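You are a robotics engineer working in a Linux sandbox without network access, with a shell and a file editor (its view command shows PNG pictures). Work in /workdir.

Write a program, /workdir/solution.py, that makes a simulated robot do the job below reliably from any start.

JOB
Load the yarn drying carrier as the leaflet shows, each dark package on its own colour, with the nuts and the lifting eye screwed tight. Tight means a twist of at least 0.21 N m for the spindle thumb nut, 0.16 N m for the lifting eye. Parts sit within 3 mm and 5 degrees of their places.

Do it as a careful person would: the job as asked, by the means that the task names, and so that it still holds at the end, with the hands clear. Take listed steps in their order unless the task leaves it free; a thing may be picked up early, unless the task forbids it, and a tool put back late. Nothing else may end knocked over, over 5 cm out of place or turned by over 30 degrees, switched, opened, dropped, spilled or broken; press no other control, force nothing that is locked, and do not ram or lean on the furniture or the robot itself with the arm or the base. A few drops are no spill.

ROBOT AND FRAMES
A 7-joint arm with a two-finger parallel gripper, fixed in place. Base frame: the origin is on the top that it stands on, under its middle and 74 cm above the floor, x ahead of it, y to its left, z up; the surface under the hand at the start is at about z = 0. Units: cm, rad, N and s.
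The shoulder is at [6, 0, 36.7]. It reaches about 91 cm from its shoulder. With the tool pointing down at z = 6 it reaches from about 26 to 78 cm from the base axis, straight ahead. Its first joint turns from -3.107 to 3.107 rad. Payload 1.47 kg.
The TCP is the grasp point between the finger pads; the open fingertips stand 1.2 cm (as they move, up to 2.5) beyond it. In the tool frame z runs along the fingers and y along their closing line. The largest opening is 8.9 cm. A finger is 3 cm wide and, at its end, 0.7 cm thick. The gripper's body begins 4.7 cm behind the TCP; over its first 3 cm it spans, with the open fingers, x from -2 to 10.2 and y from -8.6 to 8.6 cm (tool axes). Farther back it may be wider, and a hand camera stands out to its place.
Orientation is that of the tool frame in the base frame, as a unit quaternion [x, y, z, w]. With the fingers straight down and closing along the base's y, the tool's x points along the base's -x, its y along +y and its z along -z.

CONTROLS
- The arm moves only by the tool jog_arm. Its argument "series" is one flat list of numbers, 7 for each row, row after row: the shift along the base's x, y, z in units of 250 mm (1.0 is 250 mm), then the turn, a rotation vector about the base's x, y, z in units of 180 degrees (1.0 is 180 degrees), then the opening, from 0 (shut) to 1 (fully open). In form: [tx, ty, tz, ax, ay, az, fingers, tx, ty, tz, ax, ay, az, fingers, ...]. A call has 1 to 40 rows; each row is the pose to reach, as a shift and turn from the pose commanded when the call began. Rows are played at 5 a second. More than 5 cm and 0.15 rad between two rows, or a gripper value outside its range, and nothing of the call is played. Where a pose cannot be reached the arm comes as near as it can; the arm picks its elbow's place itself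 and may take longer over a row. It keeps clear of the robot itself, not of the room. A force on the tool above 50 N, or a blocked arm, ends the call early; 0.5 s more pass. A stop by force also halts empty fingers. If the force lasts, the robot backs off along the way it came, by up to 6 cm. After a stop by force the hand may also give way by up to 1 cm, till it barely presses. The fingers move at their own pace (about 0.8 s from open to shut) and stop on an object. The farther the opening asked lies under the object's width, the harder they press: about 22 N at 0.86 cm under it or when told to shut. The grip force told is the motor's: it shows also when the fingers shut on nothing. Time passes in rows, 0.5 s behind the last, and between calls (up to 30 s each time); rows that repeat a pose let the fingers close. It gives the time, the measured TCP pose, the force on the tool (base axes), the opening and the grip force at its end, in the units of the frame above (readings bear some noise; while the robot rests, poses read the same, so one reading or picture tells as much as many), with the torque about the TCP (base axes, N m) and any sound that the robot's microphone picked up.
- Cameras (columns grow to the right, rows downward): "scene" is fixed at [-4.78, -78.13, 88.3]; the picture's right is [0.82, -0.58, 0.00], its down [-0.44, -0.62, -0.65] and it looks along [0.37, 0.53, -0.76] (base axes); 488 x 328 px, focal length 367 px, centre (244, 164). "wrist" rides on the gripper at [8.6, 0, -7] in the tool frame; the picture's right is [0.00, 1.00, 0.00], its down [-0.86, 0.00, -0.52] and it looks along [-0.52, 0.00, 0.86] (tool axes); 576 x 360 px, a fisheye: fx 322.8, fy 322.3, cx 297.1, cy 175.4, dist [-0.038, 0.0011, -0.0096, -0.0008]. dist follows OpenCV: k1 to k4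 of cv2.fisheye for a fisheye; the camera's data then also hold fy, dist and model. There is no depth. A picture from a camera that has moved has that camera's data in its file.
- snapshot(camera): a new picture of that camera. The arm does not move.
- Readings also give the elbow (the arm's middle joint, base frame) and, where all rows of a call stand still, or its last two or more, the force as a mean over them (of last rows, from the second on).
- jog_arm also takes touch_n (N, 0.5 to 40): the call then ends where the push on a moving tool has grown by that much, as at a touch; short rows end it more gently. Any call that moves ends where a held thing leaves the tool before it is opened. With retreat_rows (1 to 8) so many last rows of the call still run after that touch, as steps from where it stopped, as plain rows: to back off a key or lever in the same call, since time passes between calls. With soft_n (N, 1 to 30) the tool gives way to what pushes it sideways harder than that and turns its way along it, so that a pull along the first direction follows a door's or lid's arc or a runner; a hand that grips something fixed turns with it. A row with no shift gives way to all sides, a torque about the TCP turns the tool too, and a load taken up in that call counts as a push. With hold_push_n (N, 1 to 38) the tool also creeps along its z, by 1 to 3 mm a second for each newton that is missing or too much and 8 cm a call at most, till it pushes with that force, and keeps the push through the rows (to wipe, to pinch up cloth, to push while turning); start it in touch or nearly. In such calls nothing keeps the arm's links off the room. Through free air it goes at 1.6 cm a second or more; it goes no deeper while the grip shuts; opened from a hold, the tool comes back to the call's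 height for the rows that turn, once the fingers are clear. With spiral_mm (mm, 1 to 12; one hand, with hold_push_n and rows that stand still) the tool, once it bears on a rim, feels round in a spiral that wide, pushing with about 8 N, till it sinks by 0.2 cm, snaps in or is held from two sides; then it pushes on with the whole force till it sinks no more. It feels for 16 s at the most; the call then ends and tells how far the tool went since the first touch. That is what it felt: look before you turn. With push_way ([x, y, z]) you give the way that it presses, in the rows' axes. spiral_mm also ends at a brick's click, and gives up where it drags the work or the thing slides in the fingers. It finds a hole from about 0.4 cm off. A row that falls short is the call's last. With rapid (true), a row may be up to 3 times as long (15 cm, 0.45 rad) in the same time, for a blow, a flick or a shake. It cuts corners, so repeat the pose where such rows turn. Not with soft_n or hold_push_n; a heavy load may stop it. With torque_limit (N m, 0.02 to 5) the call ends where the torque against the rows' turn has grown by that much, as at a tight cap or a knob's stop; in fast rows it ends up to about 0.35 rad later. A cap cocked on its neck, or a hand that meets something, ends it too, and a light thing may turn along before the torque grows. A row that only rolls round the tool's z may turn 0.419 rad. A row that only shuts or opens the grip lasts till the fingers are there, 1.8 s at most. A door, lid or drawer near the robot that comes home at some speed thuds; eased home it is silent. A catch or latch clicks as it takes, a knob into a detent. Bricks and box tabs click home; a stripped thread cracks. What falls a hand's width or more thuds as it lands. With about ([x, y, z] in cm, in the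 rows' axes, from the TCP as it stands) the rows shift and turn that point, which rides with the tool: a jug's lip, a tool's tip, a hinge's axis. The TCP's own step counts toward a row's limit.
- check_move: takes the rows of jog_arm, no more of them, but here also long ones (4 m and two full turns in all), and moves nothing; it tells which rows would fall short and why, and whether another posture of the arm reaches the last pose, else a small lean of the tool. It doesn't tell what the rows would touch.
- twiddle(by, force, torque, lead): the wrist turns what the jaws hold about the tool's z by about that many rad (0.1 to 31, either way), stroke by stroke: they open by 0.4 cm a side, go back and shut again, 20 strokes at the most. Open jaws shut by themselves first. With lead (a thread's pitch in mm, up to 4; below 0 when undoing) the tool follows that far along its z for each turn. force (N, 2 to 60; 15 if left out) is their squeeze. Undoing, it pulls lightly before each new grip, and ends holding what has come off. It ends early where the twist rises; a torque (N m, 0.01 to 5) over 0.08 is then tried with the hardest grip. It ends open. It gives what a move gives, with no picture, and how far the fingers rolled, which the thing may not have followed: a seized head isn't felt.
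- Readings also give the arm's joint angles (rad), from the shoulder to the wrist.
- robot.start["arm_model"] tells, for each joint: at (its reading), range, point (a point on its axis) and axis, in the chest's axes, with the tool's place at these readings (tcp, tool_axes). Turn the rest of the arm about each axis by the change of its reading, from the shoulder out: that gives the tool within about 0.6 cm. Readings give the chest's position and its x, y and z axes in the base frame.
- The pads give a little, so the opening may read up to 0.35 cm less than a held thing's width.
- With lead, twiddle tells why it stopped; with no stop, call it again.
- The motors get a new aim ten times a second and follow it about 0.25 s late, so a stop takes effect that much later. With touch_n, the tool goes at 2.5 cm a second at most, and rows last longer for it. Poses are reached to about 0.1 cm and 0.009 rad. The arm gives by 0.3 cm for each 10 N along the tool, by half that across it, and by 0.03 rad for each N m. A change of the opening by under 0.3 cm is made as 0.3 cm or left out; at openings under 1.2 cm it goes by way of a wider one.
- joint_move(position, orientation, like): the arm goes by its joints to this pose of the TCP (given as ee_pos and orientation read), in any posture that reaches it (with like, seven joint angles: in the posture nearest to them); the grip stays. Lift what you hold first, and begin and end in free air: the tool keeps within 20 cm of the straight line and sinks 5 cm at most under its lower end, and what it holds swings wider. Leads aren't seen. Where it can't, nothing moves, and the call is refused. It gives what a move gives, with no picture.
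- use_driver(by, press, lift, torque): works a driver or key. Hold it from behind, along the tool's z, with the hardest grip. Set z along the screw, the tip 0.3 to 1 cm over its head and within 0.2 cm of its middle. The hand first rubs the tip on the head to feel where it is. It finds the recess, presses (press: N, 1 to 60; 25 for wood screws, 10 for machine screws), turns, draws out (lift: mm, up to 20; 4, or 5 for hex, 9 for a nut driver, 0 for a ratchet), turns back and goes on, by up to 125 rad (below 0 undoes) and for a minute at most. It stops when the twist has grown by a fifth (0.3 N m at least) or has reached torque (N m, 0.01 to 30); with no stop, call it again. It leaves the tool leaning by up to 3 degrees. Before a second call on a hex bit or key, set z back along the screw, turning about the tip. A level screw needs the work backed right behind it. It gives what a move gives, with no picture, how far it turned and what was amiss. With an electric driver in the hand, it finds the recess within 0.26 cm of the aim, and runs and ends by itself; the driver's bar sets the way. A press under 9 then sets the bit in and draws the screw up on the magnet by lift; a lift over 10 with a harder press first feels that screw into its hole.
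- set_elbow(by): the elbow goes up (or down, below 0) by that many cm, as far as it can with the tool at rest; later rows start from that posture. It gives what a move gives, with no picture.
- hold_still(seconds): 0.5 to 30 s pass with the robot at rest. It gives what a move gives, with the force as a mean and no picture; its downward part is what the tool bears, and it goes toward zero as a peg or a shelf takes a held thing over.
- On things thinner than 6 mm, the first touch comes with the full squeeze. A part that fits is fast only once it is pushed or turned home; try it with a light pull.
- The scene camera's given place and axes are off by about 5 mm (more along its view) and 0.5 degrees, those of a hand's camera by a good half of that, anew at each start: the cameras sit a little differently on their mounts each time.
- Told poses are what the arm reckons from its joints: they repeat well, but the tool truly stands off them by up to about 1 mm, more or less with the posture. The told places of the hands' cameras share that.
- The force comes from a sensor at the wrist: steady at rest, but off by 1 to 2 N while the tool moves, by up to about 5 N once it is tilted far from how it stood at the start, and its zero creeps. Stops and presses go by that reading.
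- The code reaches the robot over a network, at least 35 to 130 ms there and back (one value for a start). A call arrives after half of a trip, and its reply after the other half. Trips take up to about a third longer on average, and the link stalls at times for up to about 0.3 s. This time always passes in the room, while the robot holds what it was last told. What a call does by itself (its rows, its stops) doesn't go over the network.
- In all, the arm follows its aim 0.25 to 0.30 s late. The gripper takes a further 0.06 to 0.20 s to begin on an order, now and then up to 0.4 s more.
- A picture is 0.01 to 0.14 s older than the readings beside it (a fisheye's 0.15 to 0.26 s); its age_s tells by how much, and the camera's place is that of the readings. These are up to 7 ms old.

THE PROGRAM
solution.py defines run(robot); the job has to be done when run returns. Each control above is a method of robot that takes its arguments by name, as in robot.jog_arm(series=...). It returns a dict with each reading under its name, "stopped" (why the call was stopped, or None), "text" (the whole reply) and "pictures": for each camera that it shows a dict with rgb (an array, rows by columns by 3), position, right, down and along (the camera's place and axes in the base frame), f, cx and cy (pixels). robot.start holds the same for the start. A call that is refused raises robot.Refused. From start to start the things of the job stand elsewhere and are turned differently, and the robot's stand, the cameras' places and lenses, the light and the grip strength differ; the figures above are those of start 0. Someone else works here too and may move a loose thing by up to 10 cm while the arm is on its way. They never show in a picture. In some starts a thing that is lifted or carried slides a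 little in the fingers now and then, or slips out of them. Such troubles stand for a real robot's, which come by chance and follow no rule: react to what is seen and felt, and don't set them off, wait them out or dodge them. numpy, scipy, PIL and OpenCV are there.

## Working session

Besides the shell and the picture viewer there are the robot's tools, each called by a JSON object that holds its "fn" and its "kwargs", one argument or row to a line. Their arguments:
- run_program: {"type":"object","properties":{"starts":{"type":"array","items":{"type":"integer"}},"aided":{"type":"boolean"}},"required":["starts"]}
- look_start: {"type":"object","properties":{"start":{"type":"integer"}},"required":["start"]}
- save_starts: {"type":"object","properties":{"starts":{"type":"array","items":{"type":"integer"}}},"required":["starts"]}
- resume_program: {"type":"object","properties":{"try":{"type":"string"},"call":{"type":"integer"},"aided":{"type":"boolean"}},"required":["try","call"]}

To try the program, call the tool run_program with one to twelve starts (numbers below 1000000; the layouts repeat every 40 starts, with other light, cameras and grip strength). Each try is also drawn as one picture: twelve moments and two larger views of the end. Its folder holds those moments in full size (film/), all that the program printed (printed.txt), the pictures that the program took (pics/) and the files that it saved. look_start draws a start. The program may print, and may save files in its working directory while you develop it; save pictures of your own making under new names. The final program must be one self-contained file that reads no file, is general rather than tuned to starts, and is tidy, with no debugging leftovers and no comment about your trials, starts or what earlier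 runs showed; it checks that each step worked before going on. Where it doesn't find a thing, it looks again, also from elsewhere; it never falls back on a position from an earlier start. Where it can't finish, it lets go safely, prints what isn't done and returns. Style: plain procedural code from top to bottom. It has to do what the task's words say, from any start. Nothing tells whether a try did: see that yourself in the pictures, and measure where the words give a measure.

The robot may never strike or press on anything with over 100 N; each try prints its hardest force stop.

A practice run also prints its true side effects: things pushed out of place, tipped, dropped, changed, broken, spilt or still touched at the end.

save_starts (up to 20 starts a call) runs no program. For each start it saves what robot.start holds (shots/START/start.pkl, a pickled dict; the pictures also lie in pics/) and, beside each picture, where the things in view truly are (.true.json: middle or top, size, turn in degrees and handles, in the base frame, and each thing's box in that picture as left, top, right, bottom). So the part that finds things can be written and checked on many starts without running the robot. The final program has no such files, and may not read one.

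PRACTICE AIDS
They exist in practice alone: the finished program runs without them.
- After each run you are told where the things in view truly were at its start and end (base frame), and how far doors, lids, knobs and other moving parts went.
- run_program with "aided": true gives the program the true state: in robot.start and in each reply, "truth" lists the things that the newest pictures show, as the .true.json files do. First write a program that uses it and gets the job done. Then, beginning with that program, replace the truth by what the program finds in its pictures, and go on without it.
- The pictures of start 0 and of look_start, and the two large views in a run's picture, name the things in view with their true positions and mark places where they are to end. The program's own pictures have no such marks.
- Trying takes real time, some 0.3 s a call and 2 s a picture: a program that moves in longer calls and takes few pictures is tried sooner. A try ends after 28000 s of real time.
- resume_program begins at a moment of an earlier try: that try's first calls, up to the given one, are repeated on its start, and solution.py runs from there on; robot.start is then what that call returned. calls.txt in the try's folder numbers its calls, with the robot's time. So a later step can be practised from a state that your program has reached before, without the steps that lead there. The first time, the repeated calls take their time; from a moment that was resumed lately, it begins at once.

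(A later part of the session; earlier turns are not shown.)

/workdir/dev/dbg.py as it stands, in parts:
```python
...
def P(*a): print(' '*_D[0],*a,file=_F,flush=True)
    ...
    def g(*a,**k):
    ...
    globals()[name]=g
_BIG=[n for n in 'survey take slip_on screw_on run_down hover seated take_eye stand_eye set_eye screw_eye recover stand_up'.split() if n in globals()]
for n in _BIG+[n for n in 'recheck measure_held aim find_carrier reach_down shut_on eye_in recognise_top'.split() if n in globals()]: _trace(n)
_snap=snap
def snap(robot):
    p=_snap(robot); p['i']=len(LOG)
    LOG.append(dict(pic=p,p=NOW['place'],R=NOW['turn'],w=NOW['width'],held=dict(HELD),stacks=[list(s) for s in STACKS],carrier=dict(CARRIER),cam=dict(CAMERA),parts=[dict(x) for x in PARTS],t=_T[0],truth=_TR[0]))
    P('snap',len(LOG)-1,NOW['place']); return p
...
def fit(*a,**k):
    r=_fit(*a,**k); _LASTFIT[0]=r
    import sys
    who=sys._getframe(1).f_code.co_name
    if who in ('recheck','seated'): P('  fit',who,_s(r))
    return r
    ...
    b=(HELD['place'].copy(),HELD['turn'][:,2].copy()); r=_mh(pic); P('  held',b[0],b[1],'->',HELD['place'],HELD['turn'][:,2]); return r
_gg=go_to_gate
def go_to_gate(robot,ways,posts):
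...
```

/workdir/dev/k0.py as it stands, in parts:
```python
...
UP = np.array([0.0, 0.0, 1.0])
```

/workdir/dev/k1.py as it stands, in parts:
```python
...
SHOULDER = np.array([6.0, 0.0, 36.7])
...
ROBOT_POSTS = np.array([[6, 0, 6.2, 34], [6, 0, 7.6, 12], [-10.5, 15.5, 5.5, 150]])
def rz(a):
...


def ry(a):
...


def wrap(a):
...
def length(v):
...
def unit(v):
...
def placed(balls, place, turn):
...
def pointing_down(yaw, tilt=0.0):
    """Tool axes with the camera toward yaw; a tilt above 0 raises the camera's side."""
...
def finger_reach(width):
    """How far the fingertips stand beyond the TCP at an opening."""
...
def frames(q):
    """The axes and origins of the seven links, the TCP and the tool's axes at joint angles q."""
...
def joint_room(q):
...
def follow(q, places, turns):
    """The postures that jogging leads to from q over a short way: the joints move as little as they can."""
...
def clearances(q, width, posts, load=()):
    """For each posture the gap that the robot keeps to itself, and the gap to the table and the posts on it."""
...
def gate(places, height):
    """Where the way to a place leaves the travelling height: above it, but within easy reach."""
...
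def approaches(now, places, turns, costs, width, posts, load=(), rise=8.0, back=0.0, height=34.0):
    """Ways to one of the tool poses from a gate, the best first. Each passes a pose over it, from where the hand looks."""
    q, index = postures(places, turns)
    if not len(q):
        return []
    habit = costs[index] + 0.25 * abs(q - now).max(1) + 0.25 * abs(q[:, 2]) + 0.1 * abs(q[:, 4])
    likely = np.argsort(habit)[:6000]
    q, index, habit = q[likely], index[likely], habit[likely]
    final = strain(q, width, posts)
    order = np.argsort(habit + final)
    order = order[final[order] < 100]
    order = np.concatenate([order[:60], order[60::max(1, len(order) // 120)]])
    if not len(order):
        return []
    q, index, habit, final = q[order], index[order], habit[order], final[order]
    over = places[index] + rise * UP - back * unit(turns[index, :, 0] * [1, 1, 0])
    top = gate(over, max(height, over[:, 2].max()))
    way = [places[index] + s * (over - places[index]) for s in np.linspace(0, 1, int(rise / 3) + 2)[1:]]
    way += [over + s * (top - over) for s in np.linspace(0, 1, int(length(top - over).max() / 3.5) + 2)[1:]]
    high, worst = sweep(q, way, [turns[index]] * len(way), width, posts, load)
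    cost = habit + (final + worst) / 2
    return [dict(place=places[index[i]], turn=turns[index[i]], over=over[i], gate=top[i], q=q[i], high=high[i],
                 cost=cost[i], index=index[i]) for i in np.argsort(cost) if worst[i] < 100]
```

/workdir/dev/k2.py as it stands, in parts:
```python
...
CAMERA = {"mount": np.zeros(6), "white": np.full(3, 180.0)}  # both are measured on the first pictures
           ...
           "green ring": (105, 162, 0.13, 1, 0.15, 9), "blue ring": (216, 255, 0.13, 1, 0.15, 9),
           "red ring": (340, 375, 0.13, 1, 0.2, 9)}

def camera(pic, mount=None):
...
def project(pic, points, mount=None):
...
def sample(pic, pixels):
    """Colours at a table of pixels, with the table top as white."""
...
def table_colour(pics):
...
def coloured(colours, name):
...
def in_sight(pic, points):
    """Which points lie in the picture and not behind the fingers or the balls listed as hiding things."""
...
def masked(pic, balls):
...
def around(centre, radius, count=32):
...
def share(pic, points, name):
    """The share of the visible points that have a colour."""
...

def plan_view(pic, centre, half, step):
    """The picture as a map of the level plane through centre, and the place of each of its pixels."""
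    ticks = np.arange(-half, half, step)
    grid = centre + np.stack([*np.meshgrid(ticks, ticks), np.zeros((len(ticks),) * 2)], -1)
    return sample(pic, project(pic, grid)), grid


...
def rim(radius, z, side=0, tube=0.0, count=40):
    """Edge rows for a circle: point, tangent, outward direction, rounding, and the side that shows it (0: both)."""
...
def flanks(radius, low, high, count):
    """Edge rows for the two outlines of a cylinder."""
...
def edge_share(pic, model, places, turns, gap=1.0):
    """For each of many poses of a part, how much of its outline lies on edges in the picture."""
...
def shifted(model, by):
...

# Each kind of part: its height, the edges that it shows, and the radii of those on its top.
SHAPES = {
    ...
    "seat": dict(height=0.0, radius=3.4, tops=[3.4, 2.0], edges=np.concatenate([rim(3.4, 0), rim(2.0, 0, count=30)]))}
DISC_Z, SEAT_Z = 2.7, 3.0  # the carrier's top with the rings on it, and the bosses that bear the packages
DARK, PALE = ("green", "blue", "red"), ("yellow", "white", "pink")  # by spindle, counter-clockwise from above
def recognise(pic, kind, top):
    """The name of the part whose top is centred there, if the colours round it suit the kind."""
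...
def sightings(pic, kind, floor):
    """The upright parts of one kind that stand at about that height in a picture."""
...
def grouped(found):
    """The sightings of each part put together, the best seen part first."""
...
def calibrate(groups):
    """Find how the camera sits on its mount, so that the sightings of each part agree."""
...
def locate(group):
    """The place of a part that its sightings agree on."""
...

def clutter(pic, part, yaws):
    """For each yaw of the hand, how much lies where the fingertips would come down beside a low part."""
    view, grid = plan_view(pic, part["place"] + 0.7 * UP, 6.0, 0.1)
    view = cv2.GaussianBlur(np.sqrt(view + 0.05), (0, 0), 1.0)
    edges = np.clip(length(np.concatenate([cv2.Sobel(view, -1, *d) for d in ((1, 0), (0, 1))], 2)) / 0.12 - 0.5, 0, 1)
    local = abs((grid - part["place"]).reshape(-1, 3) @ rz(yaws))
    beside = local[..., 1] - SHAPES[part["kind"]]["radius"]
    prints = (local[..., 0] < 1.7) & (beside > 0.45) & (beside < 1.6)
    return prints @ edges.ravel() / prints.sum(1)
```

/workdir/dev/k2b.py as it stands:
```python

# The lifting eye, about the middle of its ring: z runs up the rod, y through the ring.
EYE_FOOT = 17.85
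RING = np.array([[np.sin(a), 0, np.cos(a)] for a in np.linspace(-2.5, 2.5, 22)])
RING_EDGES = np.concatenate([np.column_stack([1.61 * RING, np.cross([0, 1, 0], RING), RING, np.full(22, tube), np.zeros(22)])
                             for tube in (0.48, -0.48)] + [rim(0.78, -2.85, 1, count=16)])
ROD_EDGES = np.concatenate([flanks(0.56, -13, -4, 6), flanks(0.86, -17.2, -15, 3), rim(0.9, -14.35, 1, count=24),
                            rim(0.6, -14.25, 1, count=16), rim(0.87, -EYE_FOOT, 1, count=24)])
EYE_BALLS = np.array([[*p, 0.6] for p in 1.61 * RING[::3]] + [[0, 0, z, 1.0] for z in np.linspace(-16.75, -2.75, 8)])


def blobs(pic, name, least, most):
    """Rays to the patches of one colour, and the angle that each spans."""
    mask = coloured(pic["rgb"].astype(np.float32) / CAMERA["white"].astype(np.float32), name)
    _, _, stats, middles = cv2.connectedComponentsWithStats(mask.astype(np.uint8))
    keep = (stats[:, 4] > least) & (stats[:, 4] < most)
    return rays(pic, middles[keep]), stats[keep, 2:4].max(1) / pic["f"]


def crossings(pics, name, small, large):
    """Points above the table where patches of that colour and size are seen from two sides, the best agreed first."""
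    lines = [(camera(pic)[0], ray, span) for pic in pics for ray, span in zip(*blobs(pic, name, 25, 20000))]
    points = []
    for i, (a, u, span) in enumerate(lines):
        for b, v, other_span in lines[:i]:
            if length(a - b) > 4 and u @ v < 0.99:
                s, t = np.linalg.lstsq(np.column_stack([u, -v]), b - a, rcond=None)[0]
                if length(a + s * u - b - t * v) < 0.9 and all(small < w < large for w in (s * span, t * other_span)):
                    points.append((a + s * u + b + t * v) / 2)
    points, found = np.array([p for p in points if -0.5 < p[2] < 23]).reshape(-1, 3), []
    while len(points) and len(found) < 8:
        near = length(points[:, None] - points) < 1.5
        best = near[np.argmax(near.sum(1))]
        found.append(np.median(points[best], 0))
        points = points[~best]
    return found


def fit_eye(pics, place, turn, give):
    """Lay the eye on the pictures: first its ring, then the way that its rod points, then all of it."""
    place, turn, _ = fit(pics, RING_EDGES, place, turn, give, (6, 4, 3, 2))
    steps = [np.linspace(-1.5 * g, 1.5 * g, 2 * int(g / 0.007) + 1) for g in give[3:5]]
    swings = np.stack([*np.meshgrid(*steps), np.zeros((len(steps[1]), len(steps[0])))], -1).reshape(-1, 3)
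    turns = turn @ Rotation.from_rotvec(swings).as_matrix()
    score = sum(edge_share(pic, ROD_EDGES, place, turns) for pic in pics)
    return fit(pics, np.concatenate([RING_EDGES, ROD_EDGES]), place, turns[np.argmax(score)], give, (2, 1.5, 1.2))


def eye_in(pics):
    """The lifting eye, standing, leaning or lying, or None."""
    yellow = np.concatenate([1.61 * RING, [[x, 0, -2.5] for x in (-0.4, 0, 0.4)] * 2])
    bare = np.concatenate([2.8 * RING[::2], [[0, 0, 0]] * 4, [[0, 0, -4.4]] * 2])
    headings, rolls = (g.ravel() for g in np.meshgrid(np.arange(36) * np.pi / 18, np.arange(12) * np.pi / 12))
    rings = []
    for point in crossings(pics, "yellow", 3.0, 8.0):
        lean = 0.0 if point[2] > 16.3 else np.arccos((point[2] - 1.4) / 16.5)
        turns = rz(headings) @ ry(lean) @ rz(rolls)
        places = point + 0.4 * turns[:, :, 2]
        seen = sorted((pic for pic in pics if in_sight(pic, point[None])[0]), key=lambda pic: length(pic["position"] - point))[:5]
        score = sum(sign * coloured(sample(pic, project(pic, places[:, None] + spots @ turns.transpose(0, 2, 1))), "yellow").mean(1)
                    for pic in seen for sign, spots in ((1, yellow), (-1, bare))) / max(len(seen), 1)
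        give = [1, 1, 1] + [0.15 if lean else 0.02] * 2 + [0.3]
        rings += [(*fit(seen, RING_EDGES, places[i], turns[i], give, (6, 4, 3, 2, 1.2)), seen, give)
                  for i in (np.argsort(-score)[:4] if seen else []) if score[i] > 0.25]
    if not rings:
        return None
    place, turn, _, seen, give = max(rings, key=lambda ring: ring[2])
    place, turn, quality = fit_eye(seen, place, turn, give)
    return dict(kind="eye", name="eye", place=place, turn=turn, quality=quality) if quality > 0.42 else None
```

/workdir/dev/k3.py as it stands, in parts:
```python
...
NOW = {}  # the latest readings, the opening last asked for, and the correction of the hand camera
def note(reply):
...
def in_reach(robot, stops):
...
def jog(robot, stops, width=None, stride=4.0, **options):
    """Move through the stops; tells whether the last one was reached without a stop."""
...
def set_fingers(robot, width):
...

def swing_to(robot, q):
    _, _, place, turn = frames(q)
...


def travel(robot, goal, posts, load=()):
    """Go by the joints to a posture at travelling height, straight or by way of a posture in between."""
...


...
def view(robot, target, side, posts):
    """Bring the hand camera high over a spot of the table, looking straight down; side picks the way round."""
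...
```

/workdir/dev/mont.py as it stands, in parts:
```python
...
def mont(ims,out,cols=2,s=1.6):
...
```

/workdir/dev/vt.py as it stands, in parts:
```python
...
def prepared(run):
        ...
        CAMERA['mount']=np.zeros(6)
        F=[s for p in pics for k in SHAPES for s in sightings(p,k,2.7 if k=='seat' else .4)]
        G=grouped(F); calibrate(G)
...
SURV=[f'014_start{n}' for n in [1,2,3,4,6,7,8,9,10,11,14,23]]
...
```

```bash
cd /workdir/dev; mkdir -p old; cp k*.py old/; python3 - <<'E'
s=open('k1.py').read()
s=s.replace("0.25 * abs(q[:, 2]) + 0.1 * abs(q[:, 4])","0.25 * abs(q[:, 2]) + 0.25 * abs(q[:, 4])")
open('k1.py','w').write(s)

s=open('k2.py').read()
s=s.replace('''"red ring": (340, 375, 0.13, 1, 0.2, 9)}''','''"red ring": (340, 375, 0.13, 1, 0.2, 9), "table": (0, 360, 0, 0.12, 0.7, 1.3)}''')
s=s[:s.index('def clutter(')].rstrip()+'\n'
s=s.replace('''def plan_view(''','''def busy(pic, points):
    """How much of an edge lies at each of a table of points, from 0 to 1."""
    smooth = cv2.GaussianBlur(np.sqrt(pic["rgb"] / CAMERA["white"] + 0.05).astype(np.float32), (0, 0), 0.9)
    slope = length(np.concatenate([cv2.Sobel(smooth, -1, *d) for d in ((1, 0), (0, 1))], 2))
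    u, v = np.moveaxis(project(pic, points).astype(np.float32), -1, 0)
    return np.clip(cv2.remap(slope, u, v, cv2.INTER_LINEAR) / 0.15 - 0.5, 0, 1)


def plan_view(''')
old=s[s.index('# Each kind of part'):s.index('DISC_Z, SEAT_Z')]
new='''# The lifting eye, about the middle of its ring: z runs up the rod, y through the ring.
RING_Z = 17.85  # over the rod's foot
RING = np.array([[np.sin(a), 0, np.cos(a)] for a in np.linspace(-2.5, 2.5, 22)])
RING_EDGES = np.concatenate([np.column_stack([1.61 * RING, np.cross([0, 1, 0], RING), RING, np.full(22, tube), np.zeros(22)])
                             for tube in (0.48, -0.48)] + [rim(0.78, -2.85, 1, count=16)])
ROD_EDGES = np.concatenate([flanks(0.56, -13, -4, 4), flanks(0.86, -17.2, -15, 3), rim(0.9, -14.35, 1, count=24),
                            rim(0.6, -14.25, 1, count=16), rim(0.87, -RING_Z, 1, count=24)])
# Each kind of part, about its foot: its size, its middle, the edges that it shows, and the radii of those on its top.
SHAPES = {
    "package": dict(height=5.8, radius=2.85, middle=2.9, tops=[1.6], edges=np.concatenate([
        rim(1.62, 5.8, -1), rim(1.6, 5.46, 1), rim(0.82, 5.64, count=24), rim(2.35, 4.93, -1, 0.5), rim(2.3, 1.15, 1, 0.5),
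        flanks(2.85, 1.5, 4.5, 8)])),
    "spacer": dict(height=1.2, radius=2.43, middle=0.6, tops=[2.4, 0.9], edges=np.concatenate([
        rim(2.4, 1.2, -1), rim(0.87, 1.05, count=30), rim(2.4, 0.05, 1)])),
    "plate": dict(height=1.2, radius=2.62, middle=0.6, tops=[2.55, 1.35, 0.8], edges=np.concatenate([
        rim(2.3, 0.57, -1, 0.3), rim(1.36, 1.2, count=30), rim(0.85, 1.16, count=30), rim(2.3, 0.3, 1, 0.3)])),
    "nut": dict(height=1.7, radius=1.55, middle=0.85, tops=[0.65], edges=np.concatenate([rim(0.65, 1.7), rim(0.4, 1.7, count=24)])),
    "seat": dict(height=0.0, radius=3.4, middle=0.0, tops=[3.4, 2.0], edges=np.concatenate([rim(3.4, 0), rim(2.0, 0, count=30)])),
    "eye": dict(height=RING_Z + 2.1, radius=2.1, middle=RING_Z, tops=[], edges=shifted(RING_EDGES, RING_Z * UP))}
'''
s=s.replace(old,new)
open('k2.py','w').write(s)

s=open('k2b.py').read()
s='\n\n'+s[s.index('def blobs'):]
s=s.replace('''    score = sum(edge_share(pic, ROD_EDGES, place, turns) for pic in pics)
''','''    score = sum(edge_share(pic, ROD_EDGES, place, turns) for pic in pics) - (place[2] - RING_Z * turns[:, 2, 2] < floor)
''').replace("def fit_eye(pics, place, turn, give):","def fit_eye(pics, place, turn, give, floor):")
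s=s.replace("if -0.5 < p[2] < 23","if 0 < p[2] < 23")
old=s[s.index('        rings += [('):]
new='''        for i in np.argsort(-score)[:4] if seen else []:
            if score[i] > 0.25:
                place, turn, quality = fit(seen, RING_EDGES, places[i], turns[i], give, (6, 4, 3, 2, 1.2))
                rings.append((quality + score[i], place, turn, seen, give))
    if not rings:
        return None
    _, place, turn, seen, give = max(rings, key=lambda ring: ring[0])
    place, turn, quality = fit_eye(seen, place, turn, give, 0.6 if turn[2, 2] < 0.5 else -0.6)
    if quality < 0.42 or place[2] < 0:
        return None
    return dict(kind="eye", name="eye", place=place - RING_Z * turn[:, 2], turn=turn, pics=seen)
'''
open('k2b.py','w').write(s.replace(old,new))

s=open('k3.py').read()
old=s[s.index('def swing_to'):s.index('def travel')]
new='''def swing_to(robot, q, splits=2):
    """Go to a posture by the joints; a move that is refused is tried in halves."""
    _, _, place, turn = frames(q)
    try:
        reply = note(robot.joint_move(position=place.tolist(), like=q.tolist(),
                                      orientation=Rotation.from_matrix(turn).as_quat().tolist()))
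    except robot.Refused:
        return splits > 0 and swing_to(robot, (NOW["q"] + q) / 2, splits - 1) and swing_to(robot, q, splits - 1)
    return not reply["stopped"] and length(NOW["place"] - place) < 1.0


'''
s=s.replace(old,new)
open('k3.py','w').write(s)
E
cat > k4.py <<'E'


# ---------------------------------------------------------------- what is on the table

# The leaflet's steps in their order: the spindle (3 is the centre stud), and the part's kind and name.
STEPS = [(index, kind, names[index] if names else kind)
         for kind, names in (("package", DARK), ("spacer", ()), ("package", PALE), ("plate", ()), ("nut", ()))
         for index in range(3)] + [(3, "eye", "eye")]
SPINDLES, TIPS = np.vstack([around(np.zeros(3), 6.5, 3), np.zeros(3)]), (18.3, 18.3, 18.3, 4.0)
YAWS = np.arange(24) * np.pi / 12
PARTS = []  # the loose parts: kind, name, the place of the foot, axes, and the pictures that show them best
SPOTS = []  # free places to put something down
CARRIER = {}  # its place and axes
STACKS = ([], [], [], [])  # the kinds of the parts on each spindle, from below


def spindle(index, z=0.0):
    return CARRIER["place"] + CARRIER["turn"] @ SPINDLES[index] + z * UP


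def stack_top(kinds):
    return SEAT_Z + sum(SHAPES[kind]["height"] for kind in kinds)


def middle(part):
    return part["place"] + SHAPES[part["kind"]]["middle"] * part["turn"][:, 2]


def standing(part):
    return part["turn"][2, 2] > 0.5


def balls_of(part):
    if part["kind"] == "eye":
        balls = [[*p, 0.6] for p in 1.61 * RING[::3]] + [[0, 0, z, 1.0] for z in np.linspace(-16.75, -2.75, 8)]
        return placed(np.array(balls), middle(part), part["turn"])
    return np.array([[*middle(part), SHAPES[part["kind"]]["radius"]]])


def posts_of(part):
    if part["kind"] == "eye":
        return [[x, y, r + 0.4, z + r] for x, y, z, r in balls_of(part)]
    shape, upright = SHAPES[part["kind"]], abs(part["turn"][2, 2])
    lean, (x, y, z) = np.sqrt(max(1 - upright ** 2, 0)), middle(part)
    return [[x, y, np.hypot(shape["radius"], lean * shape["height"] / 2), z + upright * shape["height"] / 2 + lean * shape["radius"]]]


def obstacles(but_part=None, but_spindle=None):
    """All that stands on the table, as upright posts."""
    posts = [[*ROBOT_POSTS[0, :2], 1, 1]] + [post for part in PARTS if part is not but_part for post in posts_of(part)]
    if CARRIER:
        posts.append([*CARRIER["place"][:2], 10.5, SEAT_Z])
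        for i in set(range(3)) - {but_spindle}:
            posts += [[*spindle(i)[:2], 2.85, stack_top(STACKS[i][:4])], [*spindle(i)[:2], 1.55 if "nut" in STACKS[i] else 0.75, TIPS[i] + 0.4]]
        if STACKS[3] and but_spindle != 3:
            posts.append([*spindle(3)[:2], 2.1, stack_top(STACKS[3]) + 0.6])
    return np.array(posts)


def stack_balls():
    return [[*spindle(i, z), 2.7] for i in range(3) if STACKS[i] for z in np.arange(4.5, stack_top(STACKS[i][:4]) - 1.4, 1.35)]


def spindle_edges(index):
    """The edges at the top of a spindle and of what is on it, about the spindle's axis."""
    kinds = STACKS[index]
    edges = [shifted(SHAPES[kinds[-1]]["edges"], stack_top(kinds[:-1]) * UP) if kinds else rim(2.0, DISC_Z)]
    if len(kinds) < 3:
        edges.append(flanks(0.75, stack_top(kinds) + 1, 16.0, 12))
    edges.append(flanks(0.4, 17.3, 18.1, 4) if len(kinds) < 5 else shifted(SHAPES["plate"]["edges"], stack_top(kinds[:3]) * UP)[:40])
    return np.concatenate(edges)


def fit_carrier(pics, place, turn):
    edges = [rim(10.5, DISC_Z, -1, count=60)]
    edges += [shifted(np.concatenate([rim(3.4, DISC_Z, count=60), spindle_edges(i)]), SPINDLES[i]) for i in range(3)]
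    return fit(pics, np.concatenate(edges), place, turn, [1, 1, 0, 0, 0, 0.1], (5, 3, 2, 1.2))


def table_grid(step, z):
    ticks = np.arange(-90, 100, step)
    return np.stack([*np.meshgrid(ticks, ticks), np.full((len(ticks),) * 2, z)], -1)


def well_seen(pic, grid):
    cells = length(grid - camera(pic)[0]) < 56
    cells[cells] = in_sight(pic, grid[cells])
    return cells


def find_carrier(pics):
    """Look for three coloured rings that lie as the carrier's do; tells whether they were found."""
    grid, guesses = table_grid(0.5, DISC_Z), []
    hits, views = np.zeros((3,) + grid.shape[:2], np.float32), np.full(grid.shape[:2], 0.5, np.float32)
    for pic in pics:
        colours, seen = sample(pic, project(pic, grid)), well_seen(pic, grid)
        hits += [coloured(colours, name + " ring") & seen for name in DARK]
        views += seen
    reach = np.hypot(*np.meshgrid(*[np.arange(-10, 11) / 2] * 2))
    band, margin = (reach > 2.1) & (reach < 3.3), reach > 4.2
    rings = [cv2.filter2D(h / views, -1, band / band.sum() - margin / margin.sum() / 2) for h in hits]
    for yaw in np.arange(48) * np.pi / 24:
        steps = np.round(SPINDLES @ rz(yaw).T * 2).astype(int)
        score = np.min([np.roll(ring, (-dy, -dx), (0, 1)) for ring, (dx, dy, _) in zip(rings, steps)], 0)
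        guesses.append((score.max(), grid.reshape(-1, 3)[score.argmax()] * [1, 1, 0], rz(yaw)))
    fits = [fit_carrier(pics, place, turn) for _, place, turn in sorted(guesses, key=lambda g: -g[0])[:3]]
    place, turn, quality = max(fits, key=lambda f: f[2])
    if quality > 0.4:
        CARRIER.update(place=place, turn=turn)
    return quality > 0.4


def plain(pic, points):
    """Which of a table of points show bare table or tray."""
    colours = sample(pic, project(pic, points))
    return (busy(pic, points) < 0.3) & (coloured(colours, "tray") | coloured(colours, "table"))


def list_spots(pics):
    """List free places within easy reach and away from the carrier, the roomiest first."""
    grid = table_grid(0.3, 0.25)
    seen = [well_seen(pic, grid) for pic in pics]
    bare = sum(plain(pic, grid) & cells for pic, cells in zip(pics, seen))
    room = 0.3 * cv2.distanceTransform((bare > 0.6 * sum(seen) + 0.5).astype(np.uint8), cv2.DIST_L2, 5)
    merit = np.minimum(room, 7) - 0.08 * abs(length((grid - SHOULDER)[..., :2]) - 46) - 9 * (length(grid - CARRIER["place"]) < 24)
    SPOTS.clear()
    while len(SPOTS) < 6 and merit.max() > 2:
        SPOTS.append(grid.reshape(-1, 3)[merit.argmax()])
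        merit[length(grid - SPOTS[-1]) < 10] = 0


def missing():
    """The names of the parts that are still to be loaded but have not been seen."""
    names = [name for _, _, name in STEPS[sum(map(len, STACKS)):]]
    for part in PARTS:
        if part["name"] in names:
            names.remove(part["name"])
    return names


def list_parts(pics, groups):
    PARTS.clear()
    for group in groups:
        kind, name = group[0]["kind"], group[0]["name"]
        if kind != "seat" and name in missing() and sum(one["merit"] for one in group) > 0.17:
            place = locate(group)
            floor = 0.5 * (share(group[0]["pic"], around(place, SHAPES[kind]["radius"] + 1.2), "tray") > 0.4)
            if abs(place[2] - floor) < 0.35:
                place[2] = floor
            steepest = min(group, key=lambda one: length((camera(one["pic"])[0] - place)[:2]) - 20 * one["merit"])
            PARTS.append(dict(kind=kind, name=name, place=place, turn=np.eye(3), pics=[steepest["pic"]]))
    eye = eye_in(pics)
    if eye:
        PARTS.append(eye)


def ring_of_views(radius, first, last, count):
    """Spots round the robot, out with the hand one way round and back with it the other way."""
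    angles = np.linspace(first, last, count)
    return [(SHOULDER + rz(a) @ [radius, 0, 0], side) for side, some in ((-1, angles[::2]), (1, angles[::-2])) for a in some]


def pictures_from(robot, views):
    return [snap(robot) for target, side in views if view(robot, target, side, obstacles())]


def survey(robot):
    """Look the table over from above and list what is on it; looks from more places as long as something is missing."""
    pics, found, carrier_seen = [], [], False
    for views in (ring_of_views(45, -1.4, 1.2, 8), None, ring_of_views(62, -1.5, 1.4, 8), ring_of_views(30, -1.8, 1.8, 6)):
        if views is None:
            heaps = [[middle(p) for p in PARTS if (p["kind"] in ("package", "eye")) == large] for large in (False, True)]
            views = [(np.mean(heap, 0), side) for heap in heaps if heap for side in (1, -1)]
        elif carrier_seen and not missing():
            break
        fresh = pictures_from(robot, views)
        if not fresh:
            continue
        if not pics and not any(STACKS):
            CAMERA["white"] = table_colour(fresh)
        pics += fresh
        carrier_seen = carrier_seen or (any(STACKS) and find_carrier(pics))
        found += [one for pic in fresh for kind in SHAPES if kind != "eye"
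                  for one in sightings(masked(pic, stack_balls()), kind, DISC_Z if kind == "seat" else 0.4)]
        if not any(STACKS):
            calibrate(grouped(found))
            carrier_seen = find_carrier(pics)
        list_parts(pics, grouped(found))
    if carrier_seen:
        list_spots(pics)
    return carrier_seen


def inspect_eye(robot, eye):
    """Look at the eye from four sides and place it anew; tells whether it is still about."""
    centre = middle(eye) if standing(eye) else eye["place"] + 7 * eye["turn"][:, 2]
    offsets = around(np.zeros(3), 9 if standing(eye) else 13, 4) @ rz(np.arctan2(eye["turn"][1, 2], eye["turn"][0, 2])).T
    seen = eye_in(pictures_from(robot, [(centre + offset, side) for offset, side in zip(offsets, (1, 1, -1, -1))]))
    eye.update(seen or {})
    return seen is not None
E
cat > k5.py <<'E'


# ---------------------------------------------------------------- taking and putting down

HELD = {}  # the part in the fingers, with its place and axes in the tool frame
LEANS = np.array([0, 0.2, -0.2, 0.4, -0.4, 0.6, -0.6])
CLEAR = 1.3  # how much wider than a part the fingers open


def load_balls():
    return balls_of(HELD) if HELD else ()


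def held_pose():
    return NOW["place"] + NOW["turn"] @ HELD["place"], NOW["turn"] @ HELD["turn"]


def still_holding():
    return bool(HELD) and abs(NOW["width"] - HELD["width"]) < 0.4


def travel_height(part):
    return 44.0 if part.get("kind") == "eye" else 34.0


def rise(robot):
    """Go straight up out of the things on the table, and on to the nearest gate."""
    height = max(travel_height(HELD), NOW["place"][2])
    clear = np.array([*NOW["place"][:2], min(NOW["place"][2] + height - 26, height)])
    return jog(robot, [(clear, NOW["turn"]), (gate(clear, height), NOW["turn"])])


def go_to_gate(robot, ways, posts):
    """Travel to the gate of the first of the ways that the arm can follow to its end."""
    for way in ways[:1] + ways[4:40:8]:
        if travel(robot, way["high"], posts, load_balls()) and in_reach(robot, [(way[key], way["turn"]) for key in ("over", "place")]):
            return way
        if HELD and not still_holding():
            break
    return None


def settle(robot, place, turn):
    """Move to a pose, and once more if the arm stops short of it."""
    reached = jog(robot, [(place, turn)], stride=2.0)
    if reached and length((NOW["place"] - place)[:2]) > 0.05:
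        reached = jog(robot, [(place, turn)])
    return reached


def feel_to(robot, goal, force, stride=0.4):
    """Move the TCP to a place by touch; a stop with nothing pushing on the tool is passed over."""
    turn, before = NOW["turn"], NOW["force"]
    for extra in (0, 1.5, 3):
        if jog(robot, [(goal, turn)], stride=stride, touch_n=force + extra):
            return True
        if (before - NOW["force"]) @ unit(goal - NOW["place"]) > 0.6 * force or (HELD and not still_holding()):
            break
    return False


def level(axis):
    """The least turn that takes the upright to an axis."""
    return Rotation.align_vectors([axis], [UP])[0].as_matrix()


def heading(vector):
    return np.arctan2(vector[..., 1], vector[..., 0])


def clutter(pic, points, turns, width):
    """For each grip, how much lies where the fingertips would come down beside a low part."""
    prints = np.array([[x, side * (width / 2 + y), 0] for x in np.linspace(-1.7, 1.7, 12) for y in np.linspace(0.45, 1.6, 6) for side in (1, -1)])
    return busy(pic, points[:, None] + prints @ rz(heading(turns[:, :, 1]) + np.pi / 2).transpose(0, 2, 1)).mean(1)


def grips(part):
    """The tool poses that take a part, a cost for each, and the width that the fingers shut on."""
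    kind, axis = part["kind"], part["turn"][:, 2]
    width = {"eye": 1.1}.get(kind, 2 * SHAPES[kind]["radius"])
    if not standing(part):
        # From the side, slanted toward the top end, so that the hand is still above it once the part is upright.
        heights, slants = ([9.8, 8.5, 11, 7.2, 12.2], [0.5, 0.35, 0.65, 0.2, 0.8, 0]) if kind == "eye" else ([3.4], [0.8, 0.7, 0.9])
        rank, side, order = (g.ravel() for g in np.meshgrid(range(len(heights)), [1, -1], range(len(slants))))
        slant, points = np.take(slants, order), part["place"] + np.take(heights, rank)[:, None] * axis
        turns = rz(heading(axis)) @ ry(np.arccos(axis[2])) @ pointing_down((side + 1) * np.pi / 2, side * (np.pi / 2 - slant))
        inside = np.stack([-side * np.minimum(2 * slant, 1), 0 * side, finger_reach(width) - (0.65 - 0.5 * np.sin(slant)) / np.cos(slant)], -1)
        places = points - np.einsum("nij,nj->ni", turns, inside if kind == "eye" else 0 * inside + [0, 0, 0.6])
        return places, turns, 0.3 * (rank + order) + 12 * clutter(part["pics"][0], points, turns, width) * (kind == "eye"), width
    if kind == "eye":
        yaw, lean = (g.ravel() for g in np.meshgrid(heading(part["turn"][:, 0]) + np.array([0, np.pi]), LEANS[:5]))
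        turns = pointing_down(yaw, lean)
        return middle(part) - 1.2 * turns[:, :, 2], turns, 8 * abs(lean), width
    yaw, lean = (g.ravel() for g in np.meshgrid(YAWS, LEANS))
    turns, height = part["turn"] @ pointing_down(yaw, lean), {"package": 4.3, "nut": 1.15}.get(kind, 0.6)
    bite = np.clip((height - 0.2 - 1.5 * abs(np.sin(lean))) / np.cos(lean), -0.2, 1.0)
    places = part["place"] + height * axis - (finger_reach(width) - bite)[:, None] * turns[:, :, 2]
    costs = 6 * abs(lean) + 8 * abs(turns[:, 2, 1])
    if kind != "package" and part["pics"]:
        costs += 12 * clutter(part["pics"][0], np.tile(middle(part), (len(yaw), 1)), turns, width)
    return places, turns, costs, width


def recheck(pic, part):
    """Fit a part anew to a fresh picture; tells whether it is still there."""
    shape, pic = SHAPES[part["kind"]], masked(pic, stack_balls())
    if part["kind"] == "eye":
        ring = middle(part) + 1.61 * RING @ part["turn"].T
        return in_sight(pic, ring).mean() < 0.6 or share(pic, ring, "yellow") > 0.5
    if in_sight(pic, around(middle(part), shape["radius"])).mean() < 0.8:
        return True
    edges, lean = shifted(shape["edges"], -shape["middle"] * UP), 0.15 * (part["kind"] != "nut")
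    fits = [fit([pic], edges, middle(part), part["turn"], [0.5, 0.5, 0.03, give, give, 0], (6, 3, 2, 1.2)) for give in (0, lean)]
    centre, turn, quality = fits[int(fits[1][2] > fits[0][2] + 0.12)]
    if quality < 0.42 or recognise(pic, part["kind"], centre + shape["middle"] * turn[:, 2]) != part["name"]:
        return False
    part.update(place=centre - shape["middle"] * turn[:, 2], turn=level(turn[:, 2]))
    return True


def reach_down(robot, goal, turn):
    """Come down on a grip, the last bit by touch; tells whether nothing was in the way."""
    if not jog(robot, [(goal + 5.0 * UP, turn), (goal + 3.0 * UP, turn)], stride=2.5):
        return False
    return feel_to(robot, goal, 5) or (NOW["place"][2] < goal[2] + 0.35 and jog(robot, [(NOW["place"] + 0.2 * UP, turn)]))


def shut_on(robot, part, width):
    """Shut the fingers; if they hold something of that width, the part becomes the held one."""
    set_fingers(robot, 0.0)
    if abs(NOW["width"] + 0.15 - width) > 0.45:
        return False
    PARTS[:] = [other for other in PARTS if other is not part]
    centre, turn = NOW["turn"].T @ (middle(part) - NOW["place"]) * [1, 0, 1], NOW["turn"].T @ part["turn"]
    turn = Rotation.align_vectors([turn[:, 2] * [1, 0, 1]], [turn[:, 2]])[0].as_matrix() @ turn
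    HELD.update(part, width=NOW["width"], turn=turn, place=centre - SHAPES[part["kind"]]["middle"] * turn[:, 2])
    return True


def take(robot, part):
    """Take a part and lift it; tells whether it is in the fingers."""
    is_eye, shunned = part["kind"] == "eye", 0.0
    for _ in range(3):
        (places, turns, costs, width), posts = grips(part), obstacles(but_part=part)
        opening = width + CLEAR + 1.2 * (is_eye and standing(part))
        load = [[0, 0, z, 1.5] for z in range(4, 20, 3)] if is_eye and standing(part) else [[0, 0, 2.6, width / 2]]
        way = go_to_gate(robot, approaches(NOW["q"], places, turns, costs + shunned, opening, posts, load,
                                           rise=20 if is_eye and not standing(part) else 8, height=travel_height(part)), obstacles())
        if way is None:
            return False
        recheck(snap(robot), part)
        if not (jog(robot, [(way["over"], way["turn"])], opening) and recheck(snap(robot), part)):
            return False
        place, turn = (some[way["index"]] for some in grips(part)[:2])
        if reach_down(robot, place, turn) and shut_on(robot, part, width):
            jog(robot, [(NOW["place"] + 3.0 * UP, turn)], stride=0.7)
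            return still_holding() and jog(robot, [(way[key], way["turn"]) for key in ("over", "gate")]) and still_holding()
        set_fingers(robot, opening)
        jog(robot, [(way[key], way["turn"]) for key in ("over", "gate")])
        shunned += 4 * (turns[:, :, 1] @ turn[:, 1]) ** 8 * (length(places - place) < (1.6 if is_eye else 9))
    return False


def holding_upright(spot):
    """The tool pose nearest to the present one that holds the part upright with its foot at a spot."""
    turn = level(held_pose()[1][:, 2]).T @ NOW["turn"]
    return spot - turn @ HELD["place"], turn


def put_down(robot):
    """Stand the held part on a free spot and draw the hand back; tells whether it was let go there."""
    opening, spots = HELD["width"] + CLEAR + 1.5 * (HELD["kind"] == "eye"), list(SPOTS)
    while spots and still_holding():
        turns, posts = np.tile(rz(YAWS) @ HELD["turn"].T, (len(spots), 1, 1)), obstacles()
        places, costs = np.repeat(spots, len(YAWS), 0) - turns @ HELD["place"], 0.4 * np.repeat(range(len(spots)), len(YAWS))
        way = go_to_gate(robot, approaches(NOW["q"], places, turns, costs, opening, posts, load_balls(), height=travel_height(HELD)), posts)
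        if way is None:
            return False
        spot, pic = spots.pop(way["index"] // len(YAWS)), masked(snap(robot), placed(load_balls(), NOW["place"], NOW["turn"]))
        area = np.array([around(spot, radius) for radius in (0.7, 1.4, 2.1, 2.8)])
        if (in_sight(pic, area) & ~plain(pic, area)).mean() > 0.15:
            continue
        if jog(robot, [(way["over"], way["turn"]), (way["place"] + 2.0 * UP, way["turn"])], stride=2.5):
            if not feel_to(robot, way["place"] - 1.2 * UP, 3, 0.2) and still_holding():
                PARTS.append(dict(kind=HELD["kind"], name=HELD["name"], place=held_pose()[0], turn=np.eye(3), pics=[]))
                SPOTS[:] = [other for other in SPOTS if other is not spot]
                HELD.clear()
                set_fingers(robot, opening)
                jog(robot, [(NOW["place"] - 7 * NOW["turn"][:, 2], NOW["turn"])], stride=2.0)
                jog(robot, [(np.array([*NOW["place"][:2], 34.0]), NOW["turn"])])
                return True
        jog(robot, [(way[key], way["turn"]) for key in ("over", "gate")])
    return False


# ---------------------------------------------------------------- loading

def from_tool(pic):
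    """The picture with its camera given in the tool frame. The fingers hide nothing that lies between them."""
    axes = {key: pic[key] @ NOW["turn"] for key in ("right", "down", "along")}
    return dict(pic, **axes, position=(pic["position"] - NOW["place"]) @ NOW["turn"], hiders=np.zeros((0, 4)))


def measure_eye(pics):
    """See how the eye hangs in the fingers now: its ring first, then its foot, which shows best over several pictures."""
    ring, _, quality = fit(pics[-1:], RING_EDGES, middle(HELD), HELD["turn"], [0.3, 0.15, 0.3, 0, 0, 0], (12, 8, 5, 3, 2))
    ahead, aside = (g.ravel() for g in np.meshgrid(np.arange(-0.3, 0.3, 0.004), np.arange(-0.04, 0.04, 0.004)))
    turns = Rotation.from_rotvec(np.stack([aside, ahead, 0 * ahead], -1)).as_matrix() @ HELD["turn"]
    score = np.mean([edge_share(pic, ROD_EDGES, ring, turns) for pic in pics[-3:]], 0) - 0.4 * np.minimum(np.hypot(ahead, aside), 0.1)
    HELD.update(place=ring - RING_Z * turns[score.argmax(), :, 2], turn=turns[score.argmax()])
    return quality > 0.3


def measure_held(pic):
    """See how a round part sits in the fingers now."""
    shape, axis = SHAPES[HELD["kind"]], HELD["turn"][:, 2]
    angle, pivot = np.arctan2(axis[0], axis[2]), shape["height"] - (1.5 if HELD["kind"] == "package" else 0.6)
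    grip, edges = HELD["place"] + pivot * axis, shifted(shape["edges"], -pivot * UP)
    fits = [fit([pic], edges, grip + [0, 0, slid], ry(angle + swung), [0.3, 0.2, 0.3, 0, give, 0], (8, 5, 3, 1.5))
            for slid, swung, give in [(0, 0, 0)] + [(slid, swung, 0.1) for slid in (0, 0.5, 1) for swung in (0, 0.25, -0.25)]]
    moved = max(fits[1:], key=lambda f: f[2])
    place, turn, quality = moved if moved[2] > fits[0][2] + 0.08 else fits[0]
    if quality > 0.35:
        HELD.update(place=place - pivot * turn[:, 2], turn=turn)
    return quality > 0.35


def aim(pic, index):
    """Fit the carrier to a close picture, then the top of one spindle; gives that spindle's place or None."""
    pic = masked(masked(pic, stack_balls()), placed(load_balls(), NOW["place"], NOW["turn"]) if HELD else ())
    place, turn, quality = fit_carrier([pic], CARRIER["place"], CARRIER["turn"])
    if quality < 0.4:
        return None
    CARRIER.update(place=place, turn=turn)
    if index == 3:
        return place
    return fit([pic], spindle_edges(index), spindle(index), np.eye(3), [0.1, 0.1, 0, 0, 0, 0], (3, 2, 1.5))[0]


def hover(robot, index, foot):
    """Bring the held part upright over a spindle's tip, by sight; tells whether it got there."""
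    is_eye, turns, pics = index == 3, rz(YAWS) @ HELD["turn"].T, []
    behind_stack = 1 + np.cos(3 * (heading(turns[:, :, 0]) - heading(CARRIER["turn"][:, 0])))
    ways = approaches(NOW["q"], spindle(index, foot) - turns @ HELD["place"], turns, 3 * is_eye * behind_stack,
                      5.6 if is_eye else HELD["width"] + CLEAR, obstacles(but_spindle=index),
                      rise=TIPS[0] + 2 - foot, back=0 if is_eye else 3.5, height=travel_height(HELD))
    way = go_to_gate(robot, ways, obstacles())
    if way is None or not jog(robot, [(way["over"], way["turn"])]):
        return False
    for _ in range(5):
        pic = snap(robot)
        pics.append(from_tool(pic))
        target = aim(pic, index) if still_holding() and (measure_eye(pics) if is_eye else measure_held(pics[-1])) else None
        if target is None:
            return False
        place, turn = held_pose()
        if turn[2, 2] > np.cos(0.05) and place[2] < TIPS[index] + 4:
            return settle(robot, *holding_upright(target + (TIPS[index] + 0.7) * UP))
        jog(robot, [holding_upright(np.array([*(target if is_eye else place)[:2], max(TIPS[index] + 2.5, place[2] - 7)]))], stride=2.5)
    return False


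def shows_seated(pic, index, name):
    """Whether a picture shows the newest part of a stack down in its place."""
    kind, foot = STACKS[index][-1], spindle(index, stack_top(STACKS[index][:-1]))
    if kind == "eye":
        place, turn, quality = fit([pic], SHAPES[kind]["edges"], foot, rz(heading(NOW["turn"][:, 0])), [0.15, 0.15, 0.3, 0, 0, 0.2], (6, 4, 3, 2))
        return quality > 0.4 and abs(place[2] - foot[2]) < 0.7
    if kind != "nut":
        pic = masked(pic, [[*spindle(index, z), 0.8] for z in np.arange(stack_top(STACKS[index]) + 1.5, TIPS[index], 0.8)])
    place, _, quality = fit([pic], SHAPES[kind]["edges"], foot, np.eye(3), [0.15, 0.15, 0.3, 0, 0, 0], (5, 3, 2, 1.5))
    return quality > 0.4 and abs(place[2] - foot[2]) < 0.45 and recognise(pic, kind, place + SHAPES[kind]["height"] * UP) == name


def seated(robot, index, name):
    """Draw the hand up and look whether the newest part is in its place, if need be from two more sides."""
    turn, up = NOW["turn"], np.array([*NOW["place"][:2], max(NOW["place"][2] + 5, 23)])
    jog(robot, [(up, turn), (up + UP - 3.5 * unit(turn[:, 0] * [1, 1, 0]), turn)])
    good = shows_seated(snap(robot), index, name)
    rise(robot)
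    for side in (1, -1):
        if not good and view(robot, spindle(index), side, obstacles()):
            pic = snap(robot)
            good = aim(pic, index) is not None and shows_seated(pic, index, name)
    return good


def slip_on(robot, index):
    """Slide the held part down a spindle as far as the hand can follow, and let go; tells whether it is in its place."""
    kind, name, lowest = HELD["kind"], HELD["name"], TIPS[index] - 4.3
    foot = max(stack_top(STACKS[index]) + 0.15, lowest + HELD["place"] @ HELD["turn"][:, 2])
    if not hover(robot, index, foot):
        return False
    goal = np.array([*NOW["place"][:2], max(NOW["place"][2] + foot - held_pose()[0][2], lowest)])
    if not feel_to(robot, goal, 7, 0.5) and still_holding() and held_pose()[0][2] > max(foot + 0.4, 15.8):
        note(robot.jog_arm(series=[0.0] * 35, hold_push_n=5, spiral_mm=4, push_way=[0, 0, -1]))
        feel_to(robot, np.array([*NOW["place"][:2], goal[2]]), 10, 0.5)
        if still_holding() and held_pose()[0][2] > max(foot + 0.4, 16.6):
            return False
    set_fingers(robot, HELD["width"] + CLEAR)
    HELD.clear()
    STACKS[index].append(kind)
    if seated(robot, index, name):
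        return True
    STACKS[index].pop()
    return False
E
cat > k6.py <<'E'


# ---------------------------------------------------------------- screwing

PITCH = 0.125
# The opening that clears a part as the hand goes back, its width, the twist to end on, and the TCP's height once it is home.
SCREWS = {"nut": dict(opening=4.3, width=3.0, twist=0.32, grip=19.5), "eye": dict(opening=5.6, width=0.95, twist=0.26, grip=22.2)}


def roll_room(way, posts, width):
    """How far the hand can roll about the upright from here; way is 1 for tightening and -1 for undoing."""
    q = NOW["q"][None]
    for angle in np.arange(0.15, 6, 0.15):
        q = follow(q, NOW["place"][None], (rz(-way * angle) @ NOW["turn"])[None])
        if joint_room(q)[0] < 0.2 or min(clearances(q, width, posts))[0] < 0.8:
            return angle - 0.15
    return 5.85


def roll(robot, angle, goal, step=0.4, **options):
    """Roll the hand clockwise from above while it moves to a goal; gives how far it rolled and whether it was stopped."""
    before, turn, count = NOW["q"].copy(), NOW["turn"], int(abs(angle) / step) + 1
    rows = [[*s * (goal - NOW["place"]) / 25, 0, 0, -s * angle / np.pi, NOW["opening"] / 8.9] for s in np.arange(1, count + 1) / count]
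    reply = note(robot.jog_arm(series=np.ravel(rows).tolist(), **options))
    rolled = -Rotation.from_matrix(NOW["turn"] @ turn.T).as_rotvec()[2]
    guess = NOW["q"][6] - before[6] if reply["stopped"] else angle
    return guess + wrap(rolled - guess), bool(reply["stopped"])


def run_down(robot, index, goal):
    """Screw a part down stroke by stroke and tighten it; tells whether it twice withstood the full twist."""
    kind, posts = STACKS[index][-1], obstacles(but_spindle=index)
    screw, turned, home, proofs = SCREWS[kind], 0.0, False, 0
    while turned < 70:
        back = roll_room(-1, posts, screw["opening"])
        back = np.pi * (back >= np.pi) if kind == "eye" else back
        if back and (not home or roll_room(1, posts, screw["opening"]) < 1.0):
            set_fingers(robot, screw["opening"])
            roll(robot, -back, goal)
        set_fingers(robot, 0.0)
        stroke = min(roll_room(1, posts, screw["opening"]), 1.0 if home else 5.85)
        if abs(NOW["width"] - screw["width"]) > 0.45 or stroke < 0.1:
            return False
        sunk = np.array([*goal[:2], max(goal[2] - stroke * PITCH / (2 * np.pi), min(goal[2], screw["grip"]))])
        rolled, stopped = roll(robot, stroke, sunk, 0.05 if home else 0.25 if turned > 22 else 0.4, torque_limit=screw["twist"] if home else 0.14)
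        goal, turned = goal + (sunk - goal) * rolled / stroke, turned + max(rolled, 0.3)
        proofs = proofs + 1 if home and stopped else 0
        if proofs == 2:
            return True
        home = stopped or (home and stroke < 1.0)
    return False


def screw_on(robot, index):
    """Set the held nut or eye on its thread and screw it tight; tells whether it is tight in its place."""
    kind = HELD["kind"]
    if not hover(robot, index, stack_top(STACKS[index])):
        return False
    feel_to(robot, NOW["place"] - 1.2 * UP, 3, 0.2)
    note(robot.jog_arm(series=[0.0] * 35, hold_push_n=5, spiral_mm=3, push_way=[0, 0, -1]))
    if not still_holding() or held_pose()[0][2] > TIPS[index] - 0.25:
        return False
    part = dict(HELD, place=held_pose()[0], turn=rz(heading(NOW["turn"][:, 0])), pics=[])
    places, turns = (some[:2 if kind == "eye" else len(YAWS)] for some in grips(part)[:2])
    HELD.clear()
    STACKS[index].append(kind)
    set_fingers(robot, SCREWS[kind]["opening"])
    if NOW["turn"][2, 2] > -np.cos(0.03):
        rise(robot)
        ways = approaches(NOW["q"], places, turns, np.zeros(len(turns)), SCREWS[kind]["opening"], obstacles(but_spindle=index))
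        way = go_to_gate(robot, ways, obstacles())
        if way is None or not (jog(robot, [(way["over"], way["turn"])]) and reach_down(robot, way["place"], way["turn"])):
            return False
    jog(robot, [(places[0], level(-NOW["turn"][:, 2]).T @ NOW["turn"])])
    tight = run_down(robot, index, places[0])
    set_fingers(robot, SCREWS[kind]["opening"])
    return seated(robot, index, kind) and tight


# ---------------------------------------------------------------- the job

def fetch(robot, part):
    """Take a part so that it can be loaded; one that lies is first stood up on a free spot."""
    if part["kind"] == "eye" and not inspect_eye(robot, part):
        return False
    if standing(part):
        return take(robot, part)
    if not (take(robot, part) and put_down(robot)):
        return False
    part = PARTS[-1]
    return (part["kind"] != "eye" or inspect_eye(robot, part)) and standing(part) and take(robot, part)


def free_hand(robot):
    """Get the hand empty and up out of the way; tells whether it is empty."""
    if not still_holding():
        HELD.clear()
    rise(robot)
    if HELD and not put_down(robot) and still_holding():
        return False
    HELD.clear()
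    set_fingers(robot, 8.9)
    return True


def do_step(robot, index, kind, name):
    """Load one part; after a setback the table is looked over anew and the step begins again."""
    count = len(STACKS[index])
    for attempt in range(5):
        parts = [part for part in PARTS if part["name"] == name]
        if parts and fetch(robot, parts[attempt % len(parts)]) and (screw_on if kind in SCREWS else slip_on)(robot, index):
            return True
        if not free_hand(robot) or len(STACKS[index]) > count or not survey(robot):
            break
    return False


def run(robot):
    note(robot.start)
    NOW["opening"] = 8.9
    rise(robot)
    if not survey(robot):
        print("Not done: the carrier was not found, so nothing is loaded.")
        return
    for number, step in enumerate(STEPS):
        if not do_step(robot, *step):
            print("Not done:", ", ".join(name for _, _, name in STEPS[number:]))
            return
    print("The carrier is loaded and tight.")
E
python3 - <<'E'
s=open('/workdir/dev/dbg.py').read()
s=s.replace("'survey take slip_on screw_on run_down hover seated take_eye stand_eye set_eye screw_eye recover stand_up'","'do_step survey take slip_on screw_on run_down hover seated put_down inspect_eye free_hand'")
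s=s.replace("'recheck measure_held aim find_carrier reach_down shut_on eye_in recognise_top'","'recheck measure_held measure_eye aim find_carrier reach_down shut_on eye_in shows_seated roll'")
s=s.replace("('recheck','seated')","('recheck','shows_seated','fit_carrier_','measure_eye')")
s=s.replace("_gg=go_to_gate","""_me=measure_eye
def measure_eye(pics):
    b=(HELD['place'].copy(),HELD['turn'][:,2].copy()); r=_me(pics); P('  held',b[0],b[1],'->',HELD['place'],HELD['turn'][:,2]); return r
_sv=survey
def survey(robot):
    r=_sv(robot); P('  found',CARRIER.get('place'),'missing',missing(),'spots',[s[:2].round() for s in SPOTS],[(p['name'],p['place'].round(1)) for p in PARTS]); return r
_gg=go_to_gate""")
s=s.replace("parts=[dict(x) for x in PARTS]","parts=[dict(x,pics=[q['i'] for q in x['pics']]) for x in PARTS],spots=list(SPOTS)").replace("held=dict(HELD)","held={k:v for k,v in HELD.items() if k!='pics'}")
open('/workdir/dev/dbg.py','w').write(s)
s=open('/workdir/dev/vt.py').read()
s=s.replace("for k in SHAPES for s","for k in SHAPES if k!='eye' for s")
open('/workdir/dev/vt.py','w').write(s)
E
cat > t1.py <<'E'
from vt import *
ims=[]
for run in SURV[:8]:
    pics,G=prepared(run); find_carrier(pics); t=time.time(); list_parts(pics,G); t1=time.time(); list_spots(pics)
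    e=[p for p in PARTS if p['kind']=='eye']
    print(run,missing(),e and (e[0]['place'],middle(e[0])),[tuple(s[:2].round().astype(int).tolist()) for s in SPOTS],round(t1-t,1),round(time.time()-t1,1))
    grid=table_grid(.3,.25); seen=[well_seen(p,grid) for p in pics]
    im=sum(sample(p,project(p,grid))*s[...,None] for p,s in zip(pics,seen))/np.maximum(sum(seen),1)[...,None]
    im=np.clip(im*190,0,255).astype(np.uint8)
    bare = sum(plain(pic, grid) & cells for pic, cells in zip(pics, seen)); ok=bare>.6*sum(seen)+.5
    im[ok]=im[ok]*[.8,1,.8]
    for s in SPOTS: cv2.circle(im,(int((s[0]+90)/.3),int((s[1]+90)/.3)),10,(255,0,0),1)
    ims.append(np.ascontiguousarray(im[40:560,240:600]))
mont(ims,'/workdir/pics/a.png',4,1)
E
python3 t1.py | sed 's/array//g'
```

```text
014_start1 [] (([21.4 , 49.41,  0.53]), ([39.23, 48.94,  1.27])) [(36, -35), (6, 46), (25, -35), (15, -35), (-1, -35), (7, 36)] 2.0 1.6
014_start2 [] (([31.15, 38.  ,  0.16]), ([15.28, 46.02,  1.7 ])) [(5, 44), (19, -41), (1, -41), (10, -36), (-2, -31), (8, 34)] 1.8 1.6
014_start3 [] (([34.43, 46.62,  0.4 ]), ([34.42, 46.53, 18.25])) [(35, -35), (6, 45), (18, -35), (-2, -35), (3, 35), (8, -34)] 1.4 1.5
014_start4 [] (([33.25, 50.99,  0.23]), ([33.26, 50.82, 18.08])) [(5, 45), (39, -32), (19, -30), (6, 55), (8, -31), (-3, -31)] 1.6 1.6
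014_start6 [] (([36.36, 42.68,  1.15]), ([20.72, 34.08,  1.4 ])) [(18, -44), (0, -46), (7, 46), (9, -40), (2, 37), (-1, -36)] 3.2 1.6
014_start7 ['nut'] (([37.29, 45.51,  1.62]), ([23.15, 56.41,  1.42])) [(7, 45), (29, -31), (3, 36), (19, -30), (9, -30), (40, -32)] 1.8 1.5
014_start8 [] (([37.07, 34.91,  1.8 ]), ([24.19, 47.26,  1.27])) [(7, 45), (31, -31), (3, 36), (21, -30), (11, -30), (53, 53)] 2.0 1.5
014_start9 ['white'] (([47.22, 41.96,  1.59]), ([35.34, 28.65,  2.22])) [(3, -46), (8, 46), (31, 42), (53, 23), (23, 50), (-1, -37)] 2.2 1.4
```

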